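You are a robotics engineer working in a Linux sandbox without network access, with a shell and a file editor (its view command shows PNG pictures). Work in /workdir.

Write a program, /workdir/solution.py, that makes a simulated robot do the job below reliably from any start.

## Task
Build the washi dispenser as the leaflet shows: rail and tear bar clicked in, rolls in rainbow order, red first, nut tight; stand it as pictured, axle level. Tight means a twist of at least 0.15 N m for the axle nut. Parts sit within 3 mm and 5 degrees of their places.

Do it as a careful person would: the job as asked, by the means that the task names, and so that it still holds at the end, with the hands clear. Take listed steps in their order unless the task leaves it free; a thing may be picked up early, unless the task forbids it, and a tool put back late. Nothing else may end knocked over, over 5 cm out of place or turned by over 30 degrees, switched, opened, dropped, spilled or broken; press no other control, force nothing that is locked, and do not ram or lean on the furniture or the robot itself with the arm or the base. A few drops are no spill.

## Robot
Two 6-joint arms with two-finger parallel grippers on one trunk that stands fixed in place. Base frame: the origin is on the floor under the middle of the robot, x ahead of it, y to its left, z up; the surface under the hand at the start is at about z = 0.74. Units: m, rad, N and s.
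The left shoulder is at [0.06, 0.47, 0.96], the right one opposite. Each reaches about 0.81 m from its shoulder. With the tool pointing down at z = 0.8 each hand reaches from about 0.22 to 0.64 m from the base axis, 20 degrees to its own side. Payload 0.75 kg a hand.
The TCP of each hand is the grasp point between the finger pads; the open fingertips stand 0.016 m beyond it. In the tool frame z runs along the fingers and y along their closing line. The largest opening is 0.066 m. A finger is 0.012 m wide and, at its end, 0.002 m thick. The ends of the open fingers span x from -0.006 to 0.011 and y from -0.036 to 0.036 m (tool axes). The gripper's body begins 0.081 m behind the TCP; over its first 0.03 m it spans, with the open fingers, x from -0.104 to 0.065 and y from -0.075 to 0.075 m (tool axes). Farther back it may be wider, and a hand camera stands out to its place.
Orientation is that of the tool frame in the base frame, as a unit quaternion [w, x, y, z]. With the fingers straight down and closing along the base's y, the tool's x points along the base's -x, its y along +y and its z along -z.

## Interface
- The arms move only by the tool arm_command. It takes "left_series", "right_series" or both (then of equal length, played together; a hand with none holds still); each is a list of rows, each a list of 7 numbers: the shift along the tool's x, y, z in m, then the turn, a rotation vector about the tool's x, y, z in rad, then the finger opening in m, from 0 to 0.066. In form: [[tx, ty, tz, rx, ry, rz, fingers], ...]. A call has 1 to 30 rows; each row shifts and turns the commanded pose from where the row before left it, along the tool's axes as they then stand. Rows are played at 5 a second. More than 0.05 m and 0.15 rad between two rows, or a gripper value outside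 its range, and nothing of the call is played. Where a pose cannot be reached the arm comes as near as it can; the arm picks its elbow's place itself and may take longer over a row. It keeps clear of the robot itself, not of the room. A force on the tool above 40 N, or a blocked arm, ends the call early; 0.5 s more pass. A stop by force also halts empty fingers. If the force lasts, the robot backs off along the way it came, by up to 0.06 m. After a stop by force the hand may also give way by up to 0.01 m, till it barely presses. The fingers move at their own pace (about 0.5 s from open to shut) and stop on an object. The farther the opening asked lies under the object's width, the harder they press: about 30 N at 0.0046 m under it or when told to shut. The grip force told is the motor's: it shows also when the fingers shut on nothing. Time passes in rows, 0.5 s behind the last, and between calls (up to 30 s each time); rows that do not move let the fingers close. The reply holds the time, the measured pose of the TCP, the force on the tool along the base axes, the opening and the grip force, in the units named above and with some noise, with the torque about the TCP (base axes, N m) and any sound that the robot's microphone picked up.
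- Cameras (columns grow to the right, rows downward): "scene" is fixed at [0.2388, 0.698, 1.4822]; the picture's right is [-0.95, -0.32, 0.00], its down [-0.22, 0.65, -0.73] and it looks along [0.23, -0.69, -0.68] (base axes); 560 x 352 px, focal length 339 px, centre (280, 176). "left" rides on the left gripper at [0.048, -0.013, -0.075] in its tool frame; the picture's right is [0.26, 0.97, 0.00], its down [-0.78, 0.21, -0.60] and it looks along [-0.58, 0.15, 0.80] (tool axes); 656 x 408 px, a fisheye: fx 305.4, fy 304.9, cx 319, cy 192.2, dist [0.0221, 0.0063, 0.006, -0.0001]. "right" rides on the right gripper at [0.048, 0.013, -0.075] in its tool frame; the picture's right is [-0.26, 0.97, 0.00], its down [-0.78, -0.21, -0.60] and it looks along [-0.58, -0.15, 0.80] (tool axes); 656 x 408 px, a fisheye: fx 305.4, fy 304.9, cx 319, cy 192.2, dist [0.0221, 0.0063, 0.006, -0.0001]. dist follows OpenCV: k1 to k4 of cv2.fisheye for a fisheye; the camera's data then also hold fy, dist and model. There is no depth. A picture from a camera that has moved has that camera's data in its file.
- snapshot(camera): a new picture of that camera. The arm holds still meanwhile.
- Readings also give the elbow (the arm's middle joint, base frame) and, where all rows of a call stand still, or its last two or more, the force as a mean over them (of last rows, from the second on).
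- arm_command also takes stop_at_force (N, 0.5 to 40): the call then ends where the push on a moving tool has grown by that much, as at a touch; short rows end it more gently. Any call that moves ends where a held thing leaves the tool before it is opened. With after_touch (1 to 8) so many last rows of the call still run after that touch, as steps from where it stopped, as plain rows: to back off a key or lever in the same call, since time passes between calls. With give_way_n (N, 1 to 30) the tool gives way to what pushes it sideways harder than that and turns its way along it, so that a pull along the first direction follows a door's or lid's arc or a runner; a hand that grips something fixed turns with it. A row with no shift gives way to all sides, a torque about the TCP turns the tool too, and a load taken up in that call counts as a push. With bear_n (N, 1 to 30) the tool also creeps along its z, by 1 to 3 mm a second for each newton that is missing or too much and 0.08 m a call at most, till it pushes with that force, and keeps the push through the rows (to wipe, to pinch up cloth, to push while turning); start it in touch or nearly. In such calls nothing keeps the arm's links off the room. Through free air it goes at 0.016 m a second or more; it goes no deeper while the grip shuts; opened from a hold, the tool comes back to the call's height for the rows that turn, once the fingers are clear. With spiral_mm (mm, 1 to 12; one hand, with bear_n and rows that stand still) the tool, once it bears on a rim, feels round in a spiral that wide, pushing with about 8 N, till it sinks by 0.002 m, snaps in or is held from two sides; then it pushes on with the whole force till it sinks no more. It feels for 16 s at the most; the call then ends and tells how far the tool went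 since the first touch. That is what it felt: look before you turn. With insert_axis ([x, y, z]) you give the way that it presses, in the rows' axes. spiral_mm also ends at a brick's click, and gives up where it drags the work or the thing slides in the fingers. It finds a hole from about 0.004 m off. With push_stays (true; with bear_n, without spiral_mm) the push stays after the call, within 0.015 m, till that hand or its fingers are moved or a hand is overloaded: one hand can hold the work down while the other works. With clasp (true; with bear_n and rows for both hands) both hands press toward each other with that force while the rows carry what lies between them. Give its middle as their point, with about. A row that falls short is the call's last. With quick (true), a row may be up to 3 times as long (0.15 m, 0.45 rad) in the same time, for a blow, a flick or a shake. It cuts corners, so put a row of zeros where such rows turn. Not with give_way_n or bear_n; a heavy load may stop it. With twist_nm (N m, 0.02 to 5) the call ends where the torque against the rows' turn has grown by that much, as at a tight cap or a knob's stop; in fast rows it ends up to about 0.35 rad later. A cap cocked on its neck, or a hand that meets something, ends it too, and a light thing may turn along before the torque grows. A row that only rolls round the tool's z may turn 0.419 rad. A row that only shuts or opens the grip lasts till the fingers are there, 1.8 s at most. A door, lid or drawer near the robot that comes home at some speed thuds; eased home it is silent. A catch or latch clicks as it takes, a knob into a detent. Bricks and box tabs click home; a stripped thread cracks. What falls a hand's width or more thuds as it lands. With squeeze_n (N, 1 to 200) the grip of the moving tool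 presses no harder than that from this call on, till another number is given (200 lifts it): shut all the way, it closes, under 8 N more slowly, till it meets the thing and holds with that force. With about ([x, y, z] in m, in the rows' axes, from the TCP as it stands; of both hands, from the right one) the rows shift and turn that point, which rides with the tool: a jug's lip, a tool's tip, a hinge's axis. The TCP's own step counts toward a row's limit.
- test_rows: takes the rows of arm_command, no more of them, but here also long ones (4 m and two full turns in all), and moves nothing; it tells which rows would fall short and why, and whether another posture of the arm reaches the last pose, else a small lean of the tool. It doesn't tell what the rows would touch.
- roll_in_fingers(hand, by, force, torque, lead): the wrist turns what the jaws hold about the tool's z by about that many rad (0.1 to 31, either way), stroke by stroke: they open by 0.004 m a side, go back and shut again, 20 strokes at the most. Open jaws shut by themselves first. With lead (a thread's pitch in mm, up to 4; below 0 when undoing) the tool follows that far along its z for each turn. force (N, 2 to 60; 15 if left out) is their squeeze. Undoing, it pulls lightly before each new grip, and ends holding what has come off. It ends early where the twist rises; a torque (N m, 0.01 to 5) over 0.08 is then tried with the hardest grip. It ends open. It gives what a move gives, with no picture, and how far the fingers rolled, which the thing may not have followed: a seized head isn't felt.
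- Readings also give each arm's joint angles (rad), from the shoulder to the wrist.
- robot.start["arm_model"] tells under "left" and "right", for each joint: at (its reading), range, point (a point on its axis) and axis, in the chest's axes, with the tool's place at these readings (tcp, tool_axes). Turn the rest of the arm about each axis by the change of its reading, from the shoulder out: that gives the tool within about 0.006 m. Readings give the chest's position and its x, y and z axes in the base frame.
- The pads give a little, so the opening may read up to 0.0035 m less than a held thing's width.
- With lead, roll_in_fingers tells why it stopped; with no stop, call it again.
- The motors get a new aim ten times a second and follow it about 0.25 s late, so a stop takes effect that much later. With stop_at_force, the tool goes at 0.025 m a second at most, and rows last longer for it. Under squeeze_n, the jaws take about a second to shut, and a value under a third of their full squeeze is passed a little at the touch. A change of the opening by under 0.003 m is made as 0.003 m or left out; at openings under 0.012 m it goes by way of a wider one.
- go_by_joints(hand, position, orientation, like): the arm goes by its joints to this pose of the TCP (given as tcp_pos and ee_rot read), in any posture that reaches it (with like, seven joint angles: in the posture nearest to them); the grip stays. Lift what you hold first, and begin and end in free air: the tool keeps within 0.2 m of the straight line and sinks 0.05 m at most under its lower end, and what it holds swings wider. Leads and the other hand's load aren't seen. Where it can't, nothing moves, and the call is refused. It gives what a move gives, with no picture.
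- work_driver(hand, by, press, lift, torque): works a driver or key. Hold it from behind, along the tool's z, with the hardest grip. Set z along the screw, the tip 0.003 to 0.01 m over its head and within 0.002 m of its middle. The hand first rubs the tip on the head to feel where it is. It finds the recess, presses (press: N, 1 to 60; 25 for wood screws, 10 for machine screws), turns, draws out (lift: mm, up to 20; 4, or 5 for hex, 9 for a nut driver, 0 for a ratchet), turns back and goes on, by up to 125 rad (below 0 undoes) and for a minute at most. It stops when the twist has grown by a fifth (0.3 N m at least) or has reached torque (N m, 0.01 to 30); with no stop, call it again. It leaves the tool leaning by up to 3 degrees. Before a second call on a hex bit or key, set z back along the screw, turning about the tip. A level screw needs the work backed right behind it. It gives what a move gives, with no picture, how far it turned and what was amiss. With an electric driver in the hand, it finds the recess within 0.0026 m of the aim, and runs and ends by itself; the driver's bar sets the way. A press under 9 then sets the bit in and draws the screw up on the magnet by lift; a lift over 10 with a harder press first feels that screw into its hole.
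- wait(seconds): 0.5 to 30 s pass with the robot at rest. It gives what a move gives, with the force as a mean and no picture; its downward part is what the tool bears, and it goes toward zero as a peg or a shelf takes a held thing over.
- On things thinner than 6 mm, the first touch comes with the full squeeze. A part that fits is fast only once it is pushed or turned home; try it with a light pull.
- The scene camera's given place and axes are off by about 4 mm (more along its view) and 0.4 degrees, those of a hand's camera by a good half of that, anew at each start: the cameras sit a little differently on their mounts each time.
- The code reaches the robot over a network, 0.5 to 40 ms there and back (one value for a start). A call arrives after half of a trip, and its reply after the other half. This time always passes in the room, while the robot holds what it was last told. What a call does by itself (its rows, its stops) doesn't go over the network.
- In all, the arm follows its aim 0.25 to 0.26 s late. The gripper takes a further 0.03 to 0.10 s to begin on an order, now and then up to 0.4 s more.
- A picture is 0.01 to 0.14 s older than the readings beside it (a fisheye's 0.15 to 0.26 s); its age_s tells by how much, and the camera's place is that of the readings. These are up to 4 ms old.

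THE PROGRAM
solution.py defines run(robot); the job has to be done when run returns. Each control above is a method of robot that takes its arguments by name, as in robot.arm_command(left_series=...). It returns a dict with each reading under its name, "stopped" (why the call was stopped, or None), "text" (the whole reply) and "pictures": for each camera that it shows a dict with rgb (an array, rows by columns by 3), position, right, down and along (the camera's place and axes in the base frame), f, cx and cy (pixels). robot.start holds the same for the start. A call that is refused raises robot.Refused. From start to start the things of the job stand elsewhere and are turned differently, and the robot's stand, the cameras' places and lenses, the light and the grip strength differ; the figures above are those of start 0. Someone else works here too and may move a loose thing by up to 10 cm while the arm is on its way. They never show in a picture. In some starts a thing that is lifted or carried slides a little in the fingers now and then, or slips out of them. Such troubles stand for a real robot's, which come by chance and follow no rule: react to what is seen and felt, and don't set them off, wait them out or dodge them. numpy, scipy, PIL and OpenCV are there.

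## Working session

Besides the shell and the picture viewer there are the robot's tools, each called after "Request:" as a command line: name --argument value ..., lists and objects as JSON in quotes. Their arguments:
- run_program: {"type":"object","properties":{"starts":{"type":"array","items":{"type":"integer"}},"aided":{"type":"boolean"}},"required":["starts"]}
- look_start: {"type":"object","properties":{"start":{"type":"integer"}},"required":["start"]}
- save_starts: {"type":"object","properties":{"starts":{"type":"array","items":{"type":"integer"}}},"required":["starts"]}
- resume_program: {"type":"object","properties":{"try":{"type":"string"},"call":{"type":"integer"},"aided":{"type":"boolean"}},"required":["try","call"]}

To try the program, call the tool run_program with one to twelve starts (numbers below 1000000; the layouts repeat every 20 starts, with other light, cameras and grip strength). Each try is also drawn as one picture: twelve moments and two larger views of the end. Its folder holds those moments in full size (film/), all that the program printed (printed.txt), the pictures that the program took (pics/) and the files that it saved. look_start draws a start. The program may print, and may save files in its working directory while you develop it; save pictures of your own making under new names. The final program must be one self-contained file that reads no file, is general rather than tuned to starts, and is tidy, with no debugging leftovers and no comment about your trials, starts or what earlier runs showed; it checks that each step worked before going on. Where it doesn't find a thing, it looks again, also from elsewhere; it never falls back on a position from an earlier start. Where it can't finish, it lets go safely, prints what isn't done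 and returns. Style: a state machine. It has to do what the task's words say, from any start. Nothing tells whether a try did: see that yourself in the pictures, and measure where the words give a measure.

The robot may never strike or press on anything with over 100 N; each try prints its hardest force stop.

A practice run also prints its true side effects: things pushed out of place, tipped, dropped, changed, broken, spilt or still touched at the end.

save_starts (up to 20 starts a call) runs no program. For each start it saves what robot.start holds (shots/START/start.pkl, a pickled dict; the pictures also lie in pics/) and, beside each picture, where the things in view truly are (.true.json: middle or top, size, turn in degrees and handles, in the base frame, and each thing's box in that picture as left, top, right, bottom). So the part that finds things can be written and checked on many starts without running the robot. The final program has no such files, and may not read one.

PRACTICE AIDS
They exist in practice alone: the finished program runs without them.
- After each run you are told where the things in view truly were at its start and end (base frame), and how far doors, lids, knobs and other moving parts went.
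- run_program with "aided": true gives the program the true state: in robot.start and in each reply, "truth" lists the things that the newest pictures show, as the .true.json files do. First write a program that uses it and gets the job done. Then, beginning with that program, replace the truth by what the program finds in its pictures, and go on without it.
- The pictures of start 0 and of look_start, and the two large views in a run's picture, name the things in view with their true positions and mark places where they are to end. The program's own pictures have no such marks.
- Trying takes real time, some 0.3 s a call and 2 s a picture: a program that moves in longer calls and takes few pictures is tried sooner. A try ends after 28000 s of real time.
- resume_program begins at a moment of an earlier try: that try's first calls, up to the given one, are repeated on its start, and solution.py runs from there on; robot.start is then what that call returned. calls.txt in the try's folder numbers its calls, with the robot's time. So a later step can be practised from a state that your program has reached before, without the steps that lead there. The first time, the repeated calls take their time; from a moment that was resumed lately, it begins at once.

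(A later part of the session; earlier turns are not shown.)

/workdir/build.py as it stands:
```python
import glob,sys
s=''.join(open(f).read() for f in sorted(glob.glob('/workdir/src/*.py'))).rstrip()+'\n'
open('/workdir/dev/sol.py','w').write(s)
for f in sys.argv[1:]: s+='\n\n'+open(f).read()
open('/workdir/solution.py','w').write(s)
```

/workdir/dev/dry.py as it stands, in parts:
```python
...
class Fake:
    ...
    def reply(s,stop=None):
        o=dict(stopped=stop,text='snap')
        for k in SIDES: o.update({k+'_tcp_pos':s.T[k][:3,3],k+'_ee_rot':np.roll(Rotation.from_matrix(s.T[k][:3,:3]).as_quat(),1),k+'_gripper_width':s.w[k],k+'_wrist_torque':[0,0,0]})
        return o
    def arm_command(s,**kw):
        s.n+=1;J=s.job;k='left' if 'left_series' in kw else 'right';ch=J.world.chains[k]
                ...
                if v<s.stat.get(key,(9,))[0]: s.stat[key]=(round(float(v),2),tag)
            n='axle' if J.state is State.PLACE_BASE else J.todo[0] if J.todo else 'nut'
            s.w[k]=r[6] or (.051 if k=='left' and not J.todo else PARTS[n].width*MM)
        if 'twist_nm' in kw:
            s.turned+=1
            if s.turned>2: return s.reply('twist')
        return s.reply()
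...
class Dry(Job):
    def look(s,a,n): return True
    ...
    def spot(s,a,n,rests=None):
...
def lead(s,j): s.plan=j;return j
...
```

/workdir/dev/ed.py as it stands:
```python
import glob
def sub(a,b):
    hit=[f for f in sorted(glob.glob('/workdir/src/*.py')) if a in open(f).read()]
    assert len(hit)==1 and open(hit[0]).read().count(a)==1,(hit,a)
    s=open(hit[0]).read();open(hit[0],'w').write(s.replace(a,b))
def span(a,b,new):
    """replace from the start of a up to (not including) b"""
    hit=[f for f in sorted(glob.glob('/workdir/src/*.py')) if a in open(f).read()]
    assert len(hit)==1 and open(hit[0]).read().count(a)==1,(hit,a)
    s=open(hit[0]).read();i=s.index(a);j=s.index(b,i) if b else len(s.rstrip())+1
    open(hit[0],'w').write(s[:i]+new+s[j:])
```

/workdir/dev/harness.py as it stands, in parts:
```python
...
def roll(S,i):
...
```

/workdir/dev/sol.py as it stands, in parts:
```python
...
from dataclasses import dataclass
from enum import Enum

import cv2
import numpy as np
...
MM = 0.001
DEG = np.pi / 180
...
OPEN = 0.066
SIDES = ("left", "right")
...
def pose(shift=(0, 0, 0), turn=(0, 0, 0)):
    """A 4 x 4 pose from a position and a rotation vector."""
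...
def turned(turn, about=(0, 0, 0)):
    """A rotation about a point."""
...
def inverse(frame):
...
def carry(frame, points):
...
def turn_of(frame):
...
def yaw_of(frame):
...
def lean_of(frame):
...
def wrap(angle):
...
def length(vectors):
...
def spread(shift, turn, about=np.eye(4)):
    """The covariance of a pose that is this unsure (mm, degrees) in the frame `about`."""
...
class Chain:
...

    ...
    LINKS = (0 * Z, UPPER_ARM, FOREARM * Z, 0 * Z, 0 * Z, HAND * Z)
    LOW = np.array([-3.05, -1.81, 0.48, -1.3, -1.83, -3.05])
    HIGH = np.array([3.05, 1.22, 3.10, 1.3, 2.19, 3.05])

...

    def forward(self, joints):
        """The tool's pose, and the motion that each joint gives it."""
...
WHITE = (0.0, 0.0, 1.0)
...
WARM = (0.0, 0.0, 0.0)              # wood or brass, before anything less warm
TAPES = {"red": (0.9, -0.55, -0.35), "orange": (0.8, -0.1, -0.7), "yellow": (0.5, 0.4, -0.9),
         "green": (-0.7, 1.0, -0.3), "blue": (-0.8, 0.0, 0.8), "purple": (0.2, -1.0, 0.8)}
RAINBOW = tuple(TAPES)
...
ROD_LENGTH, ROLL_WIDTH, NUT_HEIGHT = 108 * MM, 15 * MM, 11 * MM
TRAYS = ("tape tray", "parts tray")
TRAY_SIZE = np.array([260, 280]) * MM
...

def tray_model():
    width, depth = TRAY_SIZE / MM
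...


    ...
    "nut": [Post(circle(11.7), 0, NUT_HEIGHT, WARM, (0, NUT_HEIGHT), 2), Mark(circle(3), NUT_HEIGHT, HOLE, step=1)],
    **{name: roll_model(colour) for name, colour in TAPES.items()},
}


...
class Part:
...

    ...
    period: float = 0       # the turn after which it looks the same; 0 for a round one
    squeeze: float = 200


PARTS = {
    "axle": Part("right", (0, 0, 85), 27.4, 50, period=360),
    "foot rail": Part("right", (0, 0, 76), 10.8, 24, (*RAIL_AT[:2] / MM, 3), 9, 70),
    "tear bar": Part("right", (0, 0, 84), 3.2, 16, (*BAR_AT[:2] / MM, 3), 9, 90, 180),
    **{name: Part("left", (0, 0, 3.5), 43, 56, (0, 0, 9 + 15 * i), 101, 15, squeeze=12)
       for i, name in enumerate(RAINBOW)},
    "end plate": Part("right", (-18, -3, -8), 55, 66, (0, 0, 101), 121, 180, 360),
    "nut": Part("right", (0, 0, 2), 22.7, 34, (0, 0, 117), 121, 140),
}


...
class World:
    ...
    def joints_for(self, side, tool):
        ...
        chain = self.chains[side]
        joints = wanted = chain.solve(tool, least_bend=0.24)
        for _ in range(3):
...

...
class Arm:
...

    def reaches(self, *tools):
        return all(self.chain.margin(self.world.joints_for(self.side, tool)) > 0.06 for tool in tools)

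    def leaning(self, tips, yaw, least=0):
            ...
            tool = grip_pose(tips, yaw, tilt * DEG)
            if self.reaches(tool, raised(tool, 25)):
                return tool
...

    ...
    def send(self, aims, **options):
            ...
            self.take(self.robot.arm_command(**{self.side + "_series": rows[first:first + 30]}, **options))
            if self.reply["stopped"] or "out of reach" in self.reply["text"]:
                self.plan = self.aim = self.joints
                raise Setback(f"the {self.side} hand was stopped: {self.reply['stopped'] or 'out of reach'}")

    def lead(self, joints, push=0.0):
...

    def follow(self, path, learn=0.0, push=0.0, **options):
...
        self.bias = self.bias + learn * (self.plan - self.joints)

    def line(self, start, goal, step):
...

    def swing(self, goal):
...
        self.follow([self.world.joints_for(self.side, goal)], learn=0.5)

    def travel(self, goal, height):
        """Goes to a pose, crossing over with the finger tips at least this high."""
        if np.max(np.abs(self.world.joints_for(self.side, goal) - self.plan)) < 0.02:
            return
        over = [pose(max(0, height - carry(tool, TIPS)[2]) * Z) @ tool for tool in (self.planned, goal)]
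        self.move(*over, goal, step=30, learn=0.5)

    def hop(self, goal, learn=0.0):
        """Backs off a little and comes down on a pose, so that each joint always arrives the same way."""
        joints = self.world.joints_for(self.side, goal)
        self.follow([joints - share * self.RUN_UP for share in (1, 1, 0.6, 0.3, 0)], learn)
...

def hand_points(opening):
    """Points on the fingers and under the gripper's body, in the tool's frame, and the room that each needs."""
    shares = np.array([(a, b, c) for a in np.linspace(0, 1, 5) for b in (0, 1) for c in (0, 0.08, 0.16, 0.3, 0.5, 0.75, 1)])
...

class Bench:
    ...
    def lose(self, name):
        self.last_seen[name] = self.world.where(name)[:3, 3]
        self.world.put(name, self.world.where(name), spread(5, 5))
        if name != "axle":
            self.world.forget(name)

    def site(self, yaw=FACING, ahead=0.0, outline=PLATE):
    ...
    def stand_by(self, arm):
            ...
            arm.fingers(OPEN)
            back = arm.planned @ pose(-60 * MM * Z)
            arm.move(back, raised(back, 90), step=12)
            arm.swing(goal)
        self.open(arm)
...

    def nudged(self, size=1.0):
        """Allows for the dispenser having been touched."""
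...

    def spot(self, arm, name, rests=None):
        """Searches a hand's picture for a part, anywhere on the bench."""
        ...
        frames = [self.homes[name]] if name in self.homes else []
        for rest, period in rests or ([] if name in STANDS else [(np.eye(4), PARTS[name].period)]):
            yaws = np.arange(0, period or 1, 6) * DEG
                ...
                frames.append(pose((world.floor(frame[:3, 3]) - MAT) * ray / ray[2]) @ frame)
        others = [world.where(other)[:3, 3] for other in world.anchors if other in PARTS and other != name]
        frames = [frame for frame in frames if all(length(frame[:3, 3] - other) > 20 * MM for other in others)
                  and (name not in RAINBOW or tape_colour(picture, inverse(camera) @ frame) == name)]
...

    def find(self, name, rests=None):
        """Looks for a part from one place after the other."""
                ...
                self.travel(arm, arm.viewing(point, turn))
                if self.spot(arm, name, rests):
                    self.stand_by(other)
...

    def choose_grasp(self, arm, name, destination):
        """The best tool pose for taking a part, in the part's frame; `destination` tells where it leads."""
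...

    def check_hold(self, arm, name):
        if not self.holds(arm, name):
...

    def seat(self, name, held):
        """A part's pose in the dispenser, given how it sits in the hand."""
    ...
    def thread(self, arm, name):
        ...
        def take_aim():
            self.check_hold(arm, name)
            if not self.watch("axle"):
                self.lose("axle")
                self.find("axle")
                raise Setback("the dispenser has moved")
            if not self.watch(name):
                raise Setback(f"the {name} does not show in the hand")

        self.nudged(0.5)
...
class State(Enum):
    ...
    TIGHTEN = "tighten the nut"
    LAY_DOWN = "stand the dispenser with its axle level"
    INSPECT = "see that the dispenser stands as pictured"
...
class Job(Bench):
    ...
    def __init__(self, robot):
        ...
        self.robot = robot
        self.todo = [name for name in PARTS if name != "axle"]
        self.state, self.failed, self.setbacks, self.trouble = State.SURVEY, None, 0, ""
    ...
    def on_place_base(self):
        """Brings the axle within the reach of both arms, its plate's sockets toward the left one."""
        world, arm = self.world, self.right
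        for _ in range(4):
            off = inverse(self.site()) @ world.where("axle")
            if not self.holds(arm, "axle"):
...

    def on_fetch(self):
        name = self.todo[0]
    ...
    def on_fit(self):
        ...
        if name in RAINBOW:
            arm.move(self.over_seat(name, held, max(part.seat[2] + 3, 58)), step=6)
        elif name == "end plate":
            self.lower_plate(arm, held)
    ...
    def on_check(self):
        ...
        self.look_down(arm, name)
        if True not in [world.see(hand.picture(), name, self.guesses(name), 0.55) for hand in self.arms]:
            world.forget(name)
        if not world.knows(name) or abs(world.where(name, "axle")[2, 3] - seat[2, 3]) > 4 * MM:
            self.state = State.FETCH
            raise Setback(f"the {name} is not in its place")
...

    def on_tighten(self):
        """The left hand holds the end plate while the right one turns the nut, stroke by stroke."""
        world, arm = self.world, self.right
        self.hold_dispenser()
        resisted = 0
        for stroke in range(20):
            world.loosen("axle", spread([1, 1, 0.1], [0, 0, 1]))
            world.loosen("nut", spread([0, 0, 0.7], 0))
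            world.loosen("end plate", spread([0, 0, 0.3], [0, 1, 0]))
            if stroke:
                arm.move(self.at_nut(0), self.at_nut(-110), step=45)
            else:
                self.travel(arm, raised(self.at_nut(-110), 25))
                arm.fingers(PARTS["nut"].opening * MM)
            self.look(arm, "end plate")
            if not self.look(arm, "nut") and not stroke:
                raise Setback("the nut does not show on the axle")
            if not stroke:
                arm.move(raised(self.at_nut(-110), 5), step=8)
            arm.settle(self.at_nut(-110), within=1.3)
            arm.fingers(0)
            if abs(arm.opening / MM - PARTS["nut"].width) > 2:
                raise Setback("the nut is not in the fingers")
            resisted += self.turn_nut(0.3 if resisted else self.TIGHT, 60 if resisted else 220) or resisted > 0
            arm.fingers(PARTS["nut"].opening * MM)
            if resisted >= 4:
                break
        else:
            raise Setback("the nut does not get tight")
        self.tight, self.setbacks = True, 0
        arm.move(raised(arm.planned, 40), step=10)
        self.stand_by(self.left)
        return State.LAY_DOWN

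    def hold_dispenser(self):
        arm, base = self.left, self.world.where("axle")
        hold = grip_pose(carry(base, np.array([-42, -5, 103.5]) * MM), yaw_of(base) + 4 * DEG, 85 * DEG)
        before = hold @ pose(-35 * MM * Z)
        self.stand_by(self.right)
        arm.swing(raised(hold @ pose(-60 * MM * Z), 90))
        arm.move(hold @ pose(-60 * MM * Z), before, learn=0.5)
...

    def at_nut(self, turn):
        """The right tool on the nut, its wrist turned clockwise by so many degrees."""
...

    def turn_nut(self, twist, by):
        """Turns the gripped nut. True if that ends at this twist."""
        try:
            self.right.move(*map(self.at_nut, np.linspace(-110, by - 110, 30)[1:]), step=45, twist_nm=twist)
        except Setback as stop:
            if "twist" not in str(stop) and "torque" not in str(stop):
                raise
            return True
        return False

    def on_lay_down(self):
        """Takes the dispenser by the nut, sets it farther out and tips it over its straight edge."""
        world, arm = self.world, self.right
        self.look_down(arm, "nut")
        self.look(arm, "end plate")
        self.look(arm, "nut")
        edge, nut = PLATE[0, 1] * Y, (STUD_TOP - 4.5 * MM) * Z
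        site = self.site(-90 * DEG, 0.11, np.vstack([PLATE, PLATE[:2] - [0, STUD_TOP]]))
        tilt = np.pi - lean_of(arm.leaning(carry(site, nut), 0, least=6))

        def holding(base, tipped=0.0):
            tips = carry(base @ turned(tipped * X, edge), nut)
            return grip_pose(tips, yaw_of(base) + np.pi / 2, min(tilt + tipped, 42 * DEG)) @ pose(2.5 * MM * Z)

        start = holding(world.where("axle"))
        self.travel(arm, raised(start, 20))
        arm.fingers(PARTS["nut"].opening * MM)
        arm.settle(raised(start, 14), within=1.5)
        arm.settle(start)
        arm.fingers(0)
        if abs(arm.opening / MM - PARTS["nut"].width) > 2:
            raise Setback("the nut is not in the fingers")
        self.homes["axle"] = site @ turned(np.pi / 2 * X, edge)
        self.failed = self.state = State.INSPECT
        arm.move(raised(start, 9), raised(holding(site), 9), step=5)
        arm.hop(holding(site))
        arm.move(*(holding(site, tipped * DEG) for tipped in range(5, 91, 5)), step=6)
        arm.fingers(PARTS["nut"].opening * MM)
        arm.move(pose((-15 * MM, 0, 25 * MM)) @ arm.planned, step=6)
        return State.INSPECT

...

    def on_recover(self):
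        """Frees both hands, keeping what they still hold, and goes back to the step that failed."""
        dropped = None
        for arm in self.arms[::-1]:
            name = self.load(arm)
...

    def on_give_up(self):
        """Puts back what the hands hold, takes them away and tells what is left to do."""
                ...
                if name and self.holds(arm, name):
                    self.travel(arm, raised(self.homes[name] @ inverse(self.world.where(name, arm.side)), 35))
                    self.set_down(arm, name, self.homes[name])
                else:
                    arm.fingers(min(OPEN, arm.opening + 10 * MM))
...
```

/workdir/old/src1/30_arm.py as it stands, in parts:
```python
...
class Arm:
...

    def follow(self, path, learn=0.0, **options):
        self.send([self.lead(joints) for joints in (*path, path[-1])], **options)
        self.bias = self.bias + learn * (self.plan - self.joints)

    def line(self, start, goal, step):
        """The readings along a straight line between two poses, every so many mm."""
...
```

Request:
resume_program --try "031_start5" --call 228 --aided true

```text
start 5: the program ran to its end; ended at 360 s after 23 calls; force stops 0; side effects: none; picture: runs/032_start5/film.png
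truly, at the start (base frame, m): dispenser axle middle [0.535, -0.079, 0.8], turned 83.0 degrees; red striped washi roll middle [0.582, 0.118, 0.753], turned 9.0 degrees; orange striped washi roll middle [0.495, 0.154, 0.753], turned -92.0 degrees; yellow striped washi roll middle [0.489, 0.069, 0.753], turned 132.0 degrees; green striped washi roll middle [0.418, 0.115, 0.753], turned -179.0 degrees; blue striped washi roll middle [0.565, 0.221, 0.753], turned 69.0 degrees; purple striped washi roll middle [0.358, 0.107, 0.753], turned 101.0 degrees; end plate middle [0.448, -0.258, 0.762], turned -99.0 degrees; tear bar middle [0.553, -0.361, 0.8], turned -99.0 degrees; foot rail middle [0.569, -0.263, 0.8], turned -99.0 degrees; axle nut middle [0.519, -0.32, 0.751], turned 7.0 degrees; tape tray middle [0.468, 0.149, 0.745], turned -86.0 degrees; dispenser parts tray middle [0.492, -0.302, 0.755], turned -99.0 degrees
truly, at the end (base frame, m): dispenser axle middle [0.379, -0.036, 0.8], turned -48.0 degrees; red striped washi roll middle [0.392, -0.045, 0.756], turned -9.0 degrees; orange striped washi roll middle [0.392, -0.042, 0.84], turned -121.0 degrees; yellow striped washi roll middle [0.489, 0.069, 0.753], turned 132.0 degrees; green striped washi roll middle [0.418, 0.115, 0.753], turned -179.0 degrees; blue striped washi roll middle [0.565, 0.221, 0.753], turned 69.0 degrees; purple striped washi roll middle [0.358, 0.108, 0.753], turned 101.0 degrees; end plate middle [0.448, -0.258, 0.762], turned -99.0 degrees; tear bar middle [0.359, -0.005, 0.796], turned -48.0 degrees; foot rail middle [0.352, -0.031, 0.796], turned -100.0 degrees; axle nut middle [0.519, -0.32, 0.751], turned 6.0 degrees; tape tray middle [0.468, 0.149, 0.745], turned -86.0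 degrees; dispenser parts tray middle [0.491, -0.302, 0.755], turned -99.0 degrees
halt
```

Request:
resume_program --try "031_start0" --call 470 --aided true

```text
start 0: the program ran to its end; ended at 976 s after 138 calls; force stops 0; side effects: none; picture: runs/033_start0/film.png
truly, at the start (base frame, m): dispenser axle middle [0.535, -0.073, 0.8], turned -170.0 degrees; red striped washi roll middle [0.493, 0.269, 0.753], turned 5.0 degrees; orange striped washi roll middle [0.427, 0.307, 0.753], turned -69.0 degrees; yellow striped washi roll middle [0.558, 0.22, 0.753], turned 90.0 degrees; green striped washi roll middle [0.618, 0.31, 0.753], turned 14.0 degrees; blue striped washi roll middle [0.481, 0.396, 0.753], turned -123.0 degrees; purple striped washi roll middle [0.427, 0.206, 0.753], turned 68.0 degrees; end plate middle [0.45, -0.227, 0.762], turned -90.0 degrees; tear bar middle [0.57, -0.311, 0.8], turned -90.0 degrees; foot rail middle [0.57, -0.213, 0.8], turned -90.0 degrees; axle nut middle [0.476, -0.334, 0.751], turned -134.0 degrees; dispenser parts tray middle [0.5, -0.263, 0.755], turned -90.0 degrees; tape tray middle [0.507, 0.298, 0.745], turned -90.0 degrees
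truly, at the end (base frame, m): dispenser axle middle [0.431, -0.038, 0.8], turned -147.0 degrees; red striped washi roll middle [0.42, -0.048, 0.756], turned -97.0 degrees; orange striped washi roll middle [0.42, -0.049, 0.771], turned -172.0 degrees; yellow striped washi roll middle [0.419, -0.048, 0.786], turned -11.0 degrees; green striped washi roll middle [0.42, -0.048, 0.801], turned -104.0 degrees; blue striped washi roll middle [0.42, -0.048, 0.816], turned 164.0 degrees; purple striped washi roll middle [0.42, -0.049, 0.831], turned -33.0 degrees; end plate middle [0.431, -0.038, 0.845], turned -148.0 degrees; tear bar middle [0.464, -0.023, 0.796], turned -148.0 degrees; foot rail middle [0.44, -0.012, 0.796], turned 168.0 degrees; axle nut middle [0.419, -0.049, 0.855], turned 139.0 degrees; dispenser parts tray middle [0.499, -0.263, 0.755], turned -90.0 degrees; tape tray middle [0.507, 0.298, 0.745], turned -90.0 degrees; dispenser leaflet middle [0.809, -0.021, 0.873], turned -93.0 degrees
```

```bash
cd /workdir; head -12 runs/032*/motion.txt; grep -E "turn|TEXT|END|Err" runs/033*/log.txt | cut -c1-200
```

```text
229 l 0.5 q [-1.05, 0.98, 0.55, 0.12, 1.28, -0.32] err [ -3  20 -83  23  54 -15] bias [  0  -3  -5  25   1 -19] miss [ 4.3 -0.7 14.6]
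232 l 0.0 q [-1.05, 0.97, 0.64, 0.13, 1.2, -0.33] err [ -2  17   7  12  -1 -12] bias [  1 -13  36  14 -26 -12] miss [ -0.3   3.2 -13.3]
235 l 0.0 q [-1.05, 0.98, 0.67, 0.13, 1.16, -0.34] err [ -3   5  43  12 -31 -11] bias [  1 -13  36  14 -26 -12] miss [ -2.    3.8 -16.4]
236 l 0.8 q [-1.05, 0.98, 0.68, 0.13, 1.14, -0.34] err [ -2   6  25  16 -11 -14] bias [  1 -13  36  14 -26 -12] miss [ -0.7   4.3 -11.6]
237 l 0.5 q [-1.05, 0.98, 0.69, 0.13, 1.14, -0.34] err [-1 -8 21  2 -9  1] bias [  3 -17  16   0 -17   0] miss [-1.2  1.7 -1.8]
238 l 0.5 q [-1.05, 0.98, 0.69, 0.13, 1.14, -0.34] err [ -1   2  -2   2 -12   0] bias [  4 -13   6   0 -13  -1] miss [ 1.2 -2.5  0.2]
239 l 0.5 q [-1.05, 0.98, 0.69, 0.13, 1.14, -0.34] err [ 2 -3  7  0 -5 -2] bias [  4 -15   7  -1  -7  -1] miss [ 0.7  0.9 -0.8]
242 l 0.0 q [-1.01, 1.11, 0.42, 0.01, 1.58, -0.26] err [  2 -13   7  -6  -6  -1] bias [  3 -13   3  -1  -4   0] miss [ 0.5 -1.2  5.4]
244 l 0.0 q [-1.01, 1.17, 0.41, 0.0, 1.53, -0.26] err [0 0 0 0 0 0] bias [  3 -13   3  -1  -4   0] miss [0. 0. 0.]
249 l 0.5 q [-1.01, 1.02, 0.43, 0.0, 1.66, -0.26] err [  4 -35  53   1 -29   1] bias [  3 -13   3  -1  -4   0] miss [1.9 2.2 4.8]
251 l 0.5 q [-1.17, -0.12, 2.21, 0.12, 0.62, -0.2] err [ -4  -9 -14  15   7 -19] bias [  1   4 -23  -2  10   0] miss [ 2.2 -3.4  7.7]
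  turn 479 2 22.4 0.08 -0.1 [-1.   0.4 -0.7] N [0.413, -0.03] yaw 75.0 tilt 0 z [0.855, 0.866] P [0.402, -0.018] yaw -60.0 tilt 6 z [0.835, 0.855]
  turn 488 2 22.8 0.08 0.7 [-1.1  1.4 -0.8] N [0.411, -0.032] yaw -145.0 tilt 0 z [0.855, 0.866] P [0.405, -0.017] yaw -82.0 tilt 6 z [0.835, 0.855]
  turn 498 2 22.7 0.08 0.2 [-0.8  0.5 -1.5] N [0.413, -0.034] yaw -6.0 tilt 0 z [0.854, 0.865] P [0.41, -0.017] yaw -93.0 tilt 6 z [0.835, 0.855]
  turn 509 2 22.4 0.12 -1.9 [-1.7  1.3  0. ] N [0.413, -0.036] yaw 135.0 tilt 0 z [0.854, 0.865] P [0.411, -0.019] yaw -96.0 tilt 6 z [0.835, 0.855]
  turn 519 2 22.8 0.09 -0.3 [-1.2  0.5  0.1] N [0.415, -0.038] yaw -85.0 tilt 0 z [0.853, 0.864] P [0.416, -0.021] yaw -105.0 tilt 6 z [0.835, 0.855]
  turn 529 2 22.7 0.12 -1.0 [-2.3  1.7 -1.3] N [0.414, -0.037] yaw 55.0 tilt 0 z [0.852, 0.863] P [0.416, -0.021] yaw -107.0 tilt 6 z [0.835, 0.855]
  turn 540 2 22.4 0.09 0.3 [-0.4  1.4 -0.9] N [0.415, -0.04] yaw -164.0 tilt 0 z [0.852, 0.863] P [0.419, -0.023] yaw -115.0 tilt 4 z [0.837, 0.854]
  turn 549 2 22.8 0.09 -1.5 [-1.2  0.2 -0.4] N [0.416, -0.041] yaw -24.0 tilt 0 z [0.851, 0.862] P [0.422, -0.025] yaw -122.0 tilt 3 z [0.838, 0.852]
  turn 560 2 22.8 0.1 0.1 [-0.   0.5 -1. ] N [0.419, -0.042] yaw 116.0 tilt 0 z [0.851, 0.862] P [0.429, -0.029] yaw -142.0 tilt 2 z [0.839, 0.851]
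  turn 569 14 22.4 0.07 6.8 [-3.1  0.6 -3.5] N [0.418, -0.044] yaw -104.0 tilt 0 z [0.85, 0.861] P [0.429, -0.031] yaw -144.0 tilt 0 z [0.841, 0.85]
  turn 579 14 22.4 0.26 7.2 [-5.8  3.7 -4. ] N [0.415, -0.042] yaw 48.0 tilt 0 z [0.85, 0.861] P [0.42, -0.057] yaw 97.0 tilt 0 z [0.841, 0.85]
  turn 588 14 22.5 0.18 7.4 [-4.7  4.2 -4.1] N [0.417, -0.042] yaw -161.0 tilt 0 z [0.85, 0.861] P [0.414, -0.026] yaw -91.0 tilt 0 z [0.841, 0.85]
  turn 597 14 22.5 0.19 5.4 [-6.8  2.7 -4.2] N [0.415, -0.044] yaw -10.0 tilt 0 z [0.85, 0.861] P [0.411, -0.059] yaw 61.0 tilt 0 z [0.841, 0.85]
  turn 606 14 22.5 0.25 6.4 [-5.   2.3 -4.1] N [0.418, -0.046] yaw 139.0 tilt 0 z [0.85, 0.861] P [0.43, -0.034] yaw -148.0 tilt 0 z [0.841, 0.85]
END #608 [] setbacks 0 clock 976 real 589
```

```bash
cd /workdir/dev && python3 - <<'EOF'
from ed import *
sub("-1.81, 0.48, -1.3","-1.81, 0.62, -1.3")
sub("least_bend=0.24","least_bend=0.42")
sub("""    def reaches(self, *tools):
        return all(self.chain.margin(self.world.joints_for(self.side, tool)) > 0.06 for tool in tools)
""","""    def margin(self, *tools):
        return min(self.chain.margin(self.world.joints_for(self.side, tool)) for tool in tools)

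    def reaches(self, *tools):
        return self.margin(*tools) > 0.08
""")
sub("if self.reaches(tool, raised(tool, 25)):","if self.margin(tool, raised(tool, 25)) > 0.15:")
sub("""    def follow(self, path, learn=0.0, push=0.0, **options):
        self.send([self.lead(joints, push) for joints in (*path, path[-1])], **options)
        self.bias = self.bias + learn * (self.plan - self.joints)
""","""    def follow(self, path, learn=0.0, **options):
        self.send([self.lead(joints) for joints in (*path, path[-1])], **options)
        lag = self.plan - self.joints
        self.bias = self.bias + learn * lag / max(1, np.max(np.abs(lag)) / 0.025)
""")
span("    def swing(self, goal):","    def travel(self, goal, height)",'''    def swing(self, goal):
        """Goes to a pose joint by joint, which also works through a straight wrist."""
        aim = self.lead(self.world.joints_for(self.side, goal))
        tool, mirror = self.chain.forward(aim)[0], -1 if self.side == "left" else 1
        change = np.insert((aim - self.joints) * [mirror, 1, 1, mirror, 1, mirror], 2, 0)
        self.plan = self.joints
        self.take(self.robot.go_by_joints(
            hand=self.side, position=tool[:3, 3].tolist(),
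            orientation=np.roll(Rotation.from_matrix(tool[:3, :3]).as_quat(), 1).tolist(),
            like=(self.reply[self.side + "_joint angles"] + change).tolist()))
        self.check()
        self.plan, self.aim = self.world.joints_for(self.side, goal), aim

''')
sub("""            if self.reply["stopped"] or "out of reach" in self.reply["text"]:
                self.plan = self.aim = self.joints
                raise Setback(f"the {self.side} hand was stopped: {self.reply['stopped'] or 'out of reach'}")
""","""            self.check()

    def check(self):
        if self.reply["stopped"] or "out of reach" in self.reply["text"]:
            self.plan = self.aim = self.joints
            raise Setback(f"the {self.side} hand was stopped: {self.reply['stopped'] or 'out of reach'}")
""")
# models
sub("""    **{name: roll_model(colour) for name, colour in TAPES.items()},
""","""    **{name: roll_model(colour) for name, colour in TAPES.items()},
    "dispenser": dispenser_model(),
""")
sub("def tray_model():",'''def dispenser_model():
    heights = PLATE_THICK + ROLL_WIDTH * np.arange(7)
    top = AXLE_TOP + PLATE_THICK
    return [Post(PLATE, 0, PLATE_THICK, None), Slab(PLATE, AXLE_TOP, top, WHITE, step=3),
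            Post(circle(6, RAIL_AT), PLATE_THICK, AXLE_TOP, None), Post(box(4, 16, BAR_AT), PLATE_THICK, AXLE_TOP, WARM),
            Post(circle(11.7), top, STUD_TOP, WARM, (top, STUD_TOP), 2),
            *(Post(circle(22), *ends, colour) for *ends, colour in zip(heights, heights[1:], TAPES.values()))]


def tray_model():''')
sub("""    squeeze: float = 200
""","""    squeeze: float = 200
    lift: float = 35        # how far it is lifted off its place
    flat: bool = False      # the fingers need its two flat sides
""")
sub("27.4, 50, period=360),","27.4, 50, period=360, lift=18),")
sub("(0, 0, 85), 27.4","(0, 0, 88), 27.4")
sub("3), 9, 70),","3), 9, 70, lift=50),")
sub("9, 90, 180),","9, 90, 180, lift=50, flat=True),")
sub("121, 180, 360),","121, 180, 360, flat=True),")
sub("""121, 140),
""","""121, 140),
    "dispenser": Part("right", (-16, -3, 96), 55, 66, facing=180, period=360, lift=18, flat=True),
""")
sub("TRAYS = (",'''LAID = turned(np.pi / 2 * X, PLATE[0, 1] * Y)       # tipped over the plate's straight edge
TRAYS = (''')
# bench
sub("""        self.world.put(name, self.world.where(name), spread(5, 5))
        if name != "axle":
            self.world.forget(name)
""","""        self.world.forget(name)
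""")
sub("for rest, period in rests or ([] if name in STANDS else [(np.eye(4), PARTS[name].period)]):","for rest, period in [] if name in STANDS else [(np.eye(4), PARTS[name].period)] + RESTS.get(name, []):")
sub("def spot(self, arm, name, rests=None):","def spot(self, arm, name):")
sub("def find(self, name, rests=None):","def find(self, name):")
sub("if self.spot(arm, name, rests):","if self.spot(arm, name):")
sub("""PARTS = {""","""# Other ways than upright in which a thing may lie, and the turn after which it then looks the same.
RESTS = {"dispenser": [(LAID, 360)]}

PARTS = {""")
sub("others = [world.where(other)[:3, 3] for other in world.anchors if other in PARTS and other != name]",
"""others = [world.where(other)[:3, 3] for other in world.anchors
                  if other in PARTS and name not in (other, world.parents[other])]""")
sub("    def nudged(self",'''    def track(self, name):
        """Looks at the axle or the dispenser. If it has gone from its place, finds it and tells False."""
        if self.watch(name):
            return True
        self.last_seen[name] = self.world.where(name)[:3, 3]
        self.find(name)
        return False

    def nudged(self''')
sub("""            if not self.watch("axle"):
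                self.lose("axle")
                self.find("axle")
                raise Setback("the dispenser has moved")
            if not self.watch(name):
                raise Setback(f"the {name} does not show in the hand")
""","""            if not self.track("axle"):
                raise Setback("the dispenser has moved")
            if not self.watch(name):
                raise Setback(f"the {name} does not show in the hand")
            if not arm.reaches(goal(part.mouth)):
                raise Setback(f"the {name} sits askew in the fingers")
""")
span("    def choose_grasp(self","    def check_hold",'''    def clearance(self, tool, opening, solids=None):
        """How many mm a hand at this pose keeps off the things that stand on the bench."""
        points, room = hand_points(opening * MM)
        solids = solids or self.world.solids(np.eye(4), but=(*SIDES, *map(self.load, self.arms)))
        points = carry(tool, points)
        return min(np.min(np.max(points @ planes[:, :3].T + planes[:, 3], axis=1) - room) for planes in solids) / MM

    def choose_grasp(self, arm, name, destination):
        """The best tool pose for taking a part, in the part's frame; `destination` tells where it leads."""
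        part, frame = PARTS[name], self.world.where(name)
        solids = self.world.solids(np.eye(4), but=SIDES)
        tips = carry(frame, np.array(part.grip) * MM)
        yaws = yaw_of(frame) + np.arange(part.facing, part.facing + 360, 180 if part.flat else 15) * DEG
        best, chosen = -np.inf, None
        for tilt in range(0, 50, 4):
            lowest = self.world.floor(tips) + (2 + 5 * np.sin(tilt * DEG)) * MM
            for yaw in yaws:
                worth = -tilt - 4 * abs(wrap(yaw - arm.bearing(tips)))
                tool = grip_pose(np.r_[tips[:2], max(tips[2], lowest)], yaw, tilt * DEG)
                if worth <= best or not arm.reaches(tool, raised(tool, part.lift)):
                    continue
                margin = arm.margin(tool, destination(inverse(frame) @ tool))
                worth -= 50 * np.clip(0.35 - margin, 0, 0.35) + 60 * (margin < 0.1)
                worth -= 25 * max(0, 3 - self.clearance(tool, part.opening, solids))
                if worth > best:
                    best, chosen = worth, inverse(frame) @ tool
        if chosen is None:
            raise Setback(f"the {name} is out of reach")
        return chosen

    def approach(self, arm, name, grasp):
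        """Brings the open fingers down round a part. False as soon as it is not where it was."""
        def goal(height=0):
            return raised(self.world.where(name) @ grasp, height)

        self.travel(arm, goal(55))
        if not self.look(arm, name):
            return False
        arm.fingers(PARTS[name].opening * MM)
        arm.settle(goal(42 if PARTS[name].grip[2] > 50 else 24), within=1.5)
        if self.look(arm, name) is False:
            return False
        arm.move(goal(5), step=10)
        arm.settle(goal(), within=1.2)
        if self.look(arm, name) is False:
            return False
        if length(arm.miss(goal())) > 1.8:
            arm.settle(goal(), within=1.2)
        return True

    def fetch(self, name, destination):
        """Takes a part and lifts it clear."""
        world, part, (arm, other) = self.world, PARTS[name], self.hands_for(name)
        self.stand_by(other)
        for _ in range(3):
            self.open(arm)
            if not world.knows(name):
                self.find(name)
            grasp = self.choose_grasp(arm, name, destination)
            if self.approach(arm, name, grasp):
                break
            self.last_seen[name] = world.where(name)[:3, 3]
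            self.find(name)
        else:
            raise Setback(f"the {name} does not show from near")
        arm.fingers(0, part.squeeze)
        self.homes[name], held = world.where(name), world.where(name, arm.side)
        grip = carry(grasp, TIPS)
        world.put(name, pose((TIPS - carry(held, grip)) * Y) @ held, spread(1, 2, pose(grip)), arm.side)
        self.check_hold(arm, name)
        arm.move(raised(arm.planned, part.lift), step=6)
        self.check_hold(arm, name)

    def shift(self, name, yaw, ahead=0.0, outline=PLATE):
        """Carries the axle or the dispenser low over the bench to its site, in stages if need be."""
        world, arm, site, lift = self.world, self.right, self.site(yaw, ahead, outline), PARTS[name].lift
        for _ in range(4):
            if not world.knows(name):
                self.find(name)
            if not self.holds(arm, name):
                off = inverse(site) @ world.where(name)
                if length(off[:3, 3]) < 20 * MM and length(turn_of(off)) < 15 * DEG:
                    return
                self.fetch(name, lambda grasp: raised(site @ grasp, lift))
            grasp = inverse(world.where(name, arm.side))
            turns = sorted(np.arange(-180, 180, 30) * DEG, key=abs)
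            stages = (self.site(yaw + turn, ahead + more, outline) for more in (0, 0.06, 0.12) for turn in turns)
            stage = next((stage for stage in stages if arm.reaches(stage @ grasp)), self.homes[name])
            arm.move(raised(stage @ grasp, lift), step=10, learn=0.5)
            self.set_down(arm, name, stage)
            self.track(name)
        raise Setback(f"the {name} does not get to its place")

''')
sub("def hand_points(opening):","@cache\ndef hand_points(opening):")
sub("from enum import Enum\n","from enum import Enum\nfrom functools import cache\n")
sub("""            back = arm.planned @ pose(-60 * MM * Z)
            arm.move(back, raised(back, 90), step=12)
""","""            arm.move(raised(arm.planned, (self.OVERHEAD - arm.tips[2]) / MM + 50), step=10)
""")
sub("    def seat(self, name, held):",'''    def put_back(self, arm, name):
        self.travel(arm, raised(self.homes[name] @ inverse(self.world.where(name, arm.side)), PARTS[name].lift))
        self.set_down(arm, name, self.homes[name])

    def seat(self, name, held):''')
sub("""                    self.travel(arm, raised(self.homes[name] @ inverse(self.world.where(name, arm.side)), 35))
                    self.set_down(arm, name, self.homes[name])
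""","""                    self.put_back(arm, name)
""")
# job
sub("""    LAY_DOWN = ""","""    MAKE_ROOM = "set the dispenser where it has room to be tipped"
    LAY_DOWN = """)
sub('if name != "axle"]','if PARTS[name].mouth]')
span('''        world, arm = self.world, self.right
        for _ in range(4):
            off = inverse(self.site())''',"    def on_fetch",'''        if RAINBOW[-1] in self.todo and self.load(self.right) in (None, "axle"):
            self.shift("axle", self.FACING)
        return State.FETCH

''')
sub("""        if not self.watch("axle"):
            self.lose("axle")
            self.find("axle")
            raise Setback("the dispenser has moved")

    def on_fit""","""        if not self.track("axle"):
            raise Setback("the dispenser has moved")

    def on_fit""")
sub("""            arm.move(self.over_seat(name, held, max(part.seat[2] + 3, 58)), step=6)
""","""            tools = [self.over_seat(name, held, height) for height in range(max(part.seat[2] + 3, 57), 91, 3)]
            arm.move(next((tool for tool in tools if self.clearance(tool, part.opening) > 2), tools[-1]), step=6)
""")
span("        if True not in [world.see(hand.picture()","            self.state = State.FETCH",'''        seen = [world.see(hand.picture(), name, self.guesses(name), 0.55) for hand in self.arms]
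        if True not in seen or abs(world.where(name, "axle")[2, 3] - seat[2, 3]) > 4 * MM:
            world.forget(name)
''')
span("    def on_tighten(self):","    def at_nut",'''    def on_tighten(self):
        """The left hand holds the end plate while the right one turns the nut, stroke by stroke."""
        world, arm = self.world, self.right
        self.hold_dispenser()
        self.travel(arm, raised(self.at_nut(-110), 25))
        arm.fingers(PARTS["nut"].opening * MM)
        resisted = 0
        for _ in range(18):
            self.grip_nut()
            resisted = (resisted + 1) * self.turn_nut(self.TIGHT, 220)
            if resisted == 2:
                break
        else:
            raise Setback("the nut does not get tight")
        for _ in range(2):
            self.grip_nut()
            self.turn_nut(2 * self.TIGHT, 50)
        if world.where("nut", "axle")[2, 3] > AXLE_TOP + PLATE_THICK + 3 * MM:
            raise Setback("the nut is stuck above the end plate")
        self.tight, self.setbacks = True, 0
        world.put("dispenser", world.where("axle"), spread([4, 4, 0.5], [0.3, 0.3, 4]))
        for name in ("nut", "end plate", "axle"):
            world.forget(name)
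        return State.MAKE_ROOM

    def hold_dispenser(self):
        """The left hand comes down round the end plate, which hangs a little, takes it and holds it level."""
        world, arm = self.world, self.left

        def hold(height):
            tips = carry(world.where("end plate"), np.array([-29, -3, 4.5]) * MM)
            return raised(grip_pose(tips, yaw_of(world.where("axle")), 87 * DEG), height)

        self.look_down(self.right, "nut")
        self.stand_by(self.right)
        arm.swing(hold(100))
        arm.move(hold(32), learn=0.5)
        arm.settle(hold(24), within=1.5)
        arm.move(hold(5), step=6)
        arm.settle(hold(0), within=1.2)
        arm.fingers(0)
        if abs(arm.opening / MM - PARTS["end plate"].width) > 4:
            raise Setback("the left hand has not got the end plate")
        level = pose(AXLE_TOP * Z)
        arm.move(raised(world.where("axle") @ level @ inverse(world.where("end plate")) @ arm.planned, 1), step=4)
        world.put("end plate", level, spread([0.5, 0.5, 1.5], [1, 3, 0.5]), "axle")

    def grip_nut(self):
        world, arm = self.world, self.right
        if arm.tips[2] < carry(world.where("axle"), STUD_TOP * Z)[2] + 8 * MM:
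            arm.move(self.at_nut(-110), step=45)
        self.nudged(1.5)
        world.loosen("nut", spread([0, 0, 0.7], 0))
        world.loosen("end plate", spread([0, 0, 0.5], [0, 1, 0]))
        self.look(arm, "end plate")
        if not self.look(arm, "nut"):
            raise Setback("the nut does not show on the axle")
        arm.settle(self.at_nut(-110), within=1.3)
        self.shut_on_nut()

    def shut_on_nut(self):
        self.right.fingers(0)
        if abs(self.right.opening / MM - PARTS["nut"].width) > 2:
            raise Setback("the nut is not in the fingers")

''')
span("    def turn_nut(self","    def on_recover",'''    def turn_nut(self, twist, by):
        """Turns the gripped nut by so many degrees and lets it go. True if it resisted with this twist."""
        resisted = False
        try:
            self.right.move(*map(self.at_nut, np.arange(8, by + 1, 8) - 110), step=45, twist_nm=twist)
        except Setback as stop:
            resisted = "torque grew" in str(stop)
            if not resisted:
                raise
        self.right.fingers(PARTS["nut"].opening * MM)
        return resisted

    def on_make_room(self):
        self.stand_by(self.right)
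        self.shift("dispenser", -90 * DEG, 0.11, np.vstack([PLATE, PLATE[:2] - [0, STUD_TOP]]))
        return State.LAY_DOWN

    def on_lay_down(self):
        """Takes the dispenser by the nut and tips it over its straight edge."""
        world, arm, nut = self.world, self.right, (STUD_TOP - 4.5 * MM) * Z
        yaw = yaw_of(world.where("dispenser")) + np.pi / 2
        tilt = np.pi - lean_of(arm.leaning(carry(world.where("dispenser"), nut), yaw, least=6))

        def holding(tipped=0.0):
            tips = carry(world.where("dispenser") @ turned(tipped * X, PLATE[0, 1] * Y), nut)
            return grip_pose(tips, yaw, min(tilt + tipped, 42 * DEG)) @ pose(2.5 * MM * Z)

        self.state = State.INSPECT
        self.travel(arm, raised(holding(), 25))
        arm.fingers(PARTS["nut"].opening * MM)
        arm.settle(raised(holding(), 14), within=1.5)
        if not self.look(arm, "dispenser"):
            raise Setback("the dispenser has moved")
        arm.settle(holding())
        self.shut_on_nut()
        arm.move(*(holding(tipped * DEG) for tipped in range(5, 91, 5)), step=6)
        self.let_go(arm, "dispenser", world.where("dispenser") @ LAID)
        return State.INSPECT

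    def on_inspect(self):
        world, arm = self.world, self.right
        self.open(arm)
        self.travel(arm, arm.viewing(carry(world.where("dispenser"), 0.06 * Z), distance=0.28))
        self.track("dispenser")
        if lean_of(world.where("dispenser") @ inverse(LAID)) > 5 * DEG:
            self.state = State.MAKE_ROOM
            raise Setback("the axle is not level")
        self.stand_by(arm)
        print("The dispenser is built and stands with its axle level.")
        return State.DONE

''')
span("        dropped = None\n","    def on_give_up",'''        dropped = False
        for arm in self.arms[::-1]:
            name = self.load(arm)
            arm.ease()
            if name and not self.holds(arm, name):
                self.lose(name)
                dropped = True
            elif name and name not in STANDS:
                self.put_back(arm, name)
            if not self.load(arm):
                arm.fingers(min(OPEN, max(arm.grip, arm.opening + 10 * MM, PARTS[name].opening * MM if name else 0)))
            self.stand_by(arm)
        if dropped and self.failed is State.FIT:
            return State.CHECK
        return State.PLACE_BASE if self.failed in (State.FETCH, State.FIT) else self.failed

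''')
EOF
grep -n "last stop\|commanded pose is now" /workdir/runs/031_start0/log.txt | head -2 | cut -c1-200
python3 - <<'EOF'
s=open('/workdir/dev/dry.py').read()
s=s.replace("return s.reply('twist')","return s.reply('torque grew')")
s=s.replace("    def arm_command(s","""    def go_by_joints(s,hand,position,orientation,like):
        s.T[hand]=pose(position,Rotation.from_quat(np.roll(orientation,-1)).as_rotvec());return s.reply()
    def arm_command(s""")
s=s.replace("k+'_wrist_torque':[0,0,0]","k+'_wrist_torque':[0,0,0],k+'_joint angles':[0]*7")
s=s.replace("else J.todo[0] if J.todo else 'nut'","else 'dispenser' if J.state is State.MAKE_ROOM else J.todo[0] if J.todo else 'nut'").replace("(.051 if","(.055 if")
open('/workdir/dev/dry.py','w').write(s)
EOF
cd /workdir && python3 build.py && cd dev && (OMP_NUM_THREADS=1 python3 dry.py 0 2 4 5 6 > /tmp/d1.txt 2>&1 & OMP_NUM_THREADS=1 python3 dry.py 3 11 16 17 19 > /tmp/d2.txt 2>&1; wait; cat /tmp/d1.txt /tmp/d2.txt | tail -20 | cut -c1-100); python3 -c "
import pickle;print(list(pickle.load(open('/workdir/shots/0/start.pkl','rb'))))"
```

```text
399:   #538 TEXT ['stopped in row 26 (left hand): the held thing left the tool; the commanded pose is now the measured one'] stopped in row 26 (left hand): the held thing left the tool; the commanded 
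400:SETBACK #538 the right hand was stopped: stopped in row 26 (left hand): the held thing left the tool; the commanded pose is now the measured one @ send < follow < move < turn_nut < on_tighten
  setback State.TIGHTEN the nut is stuck above the end plate
0 [ 0.41 -0.03] 261 1925 14s ax12 fo12 te20 re16 or16 ye16 gr16 bl16 pu16 en0 nu4 j5 -1.12 TIGHTEN l
  setback State.TIGHTEN the nut is stuck above the end plate
2 [ 0.344 -0.03 ] 260 1861 10s ax40 fo0 te8 re8 or8 ye8 gr8 bl4 pu8 en0 nu0 j5 -1.22 TIGHTEN low 0.0
  setback State.TIGHTEN the nut is stuck above the end plate
4 [ 0.398 -0.03 ] 261 1873 14s ax28 fo8 te16 re16 or16 ye16 gr16 bl16 pu16 en0 nu0 j5 -1.14 TIGHTEN 
  setback State.TIGHTEN the nut is stuck above the end plate
5 [ 0.402 -0.07 ] 262 1918 14s ax16 fo0 te8 re24 or24 ye24 gr24 bl24 pu24 en0 nu0 j5 -1.04 TIGHTEN l
  setback State.TIGHTEN the nut is stuck above the end plate
6 [ 0.33 -0.03] 261 1873 10s ax24 fo0 te8 re8 or4 ye8 gr4 bl4 pu4 en0 nu8 j5 -1.24 TIGHTEN low 0.05 
  setback State.TIGHTEN the nut is stuck above the end plate
3 [ 0.33 -0.01] 260 1845 9s ax32 fo4 te12 re0 or0 ye0 gr0 bl0 pu0 en0 nu0 j5 -1.29 TIGHTEN low 0.05 
  setback State.TIGHTEN the nut is stuck above the end plate
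11 [ 0.401 -0.03 ] 260 1904 14s ax28 fo12 te16 re28 or16 ye16 gr16 bl16 pu16 en0 nu4 j5 -1.14 TIGHTE
  setback State.TIGHTEN the nut is stuck above the end plate
16 [ 0.33 -0.03] 263 1944 9s ax8 fo0 te8 re4 or4 ye8 gr4 bl4 pu4 en0 nu0 j5 -1.24 TIGHTEN low 0.05 T
  setback State.TIGHTEN the nut is stuck above the end plate
17 [ 0.358 -0.03 ] 260 1845 11s ax28 fo0 te12 re12 or8 ye8 gr8 bl12 pu8 en0 nu0 j5 -1.2 TIGHTEN low 
  setback State.TIGHTEN the nut is stuck above the end plate
19 [ 0.356 -0.03 ] 261 1892 11s ax8 fo0 te12 re8 or8 ye8 gr8 bl8 pu8 en0 nu0 j5 -1.2 TIGHTEN low 0.0
['stopped', 'text', 'clock', 'left_tcp_pos', 'left_ee_rot', 'left_force', 'left_wrist_torque', 'left_gripper_width', 'left_grip_force', 'left_joint angles', 'left_elbow', 'right_tcp_pos', 'right_ee_rot', 'right_force', 'right_wrist_torque', 'right_gripper_width', 'right_grip_force', 'right_joint angles', 'right_elbow', 'chest position', 'chest axes', 'pictures', 'arm_model']
```

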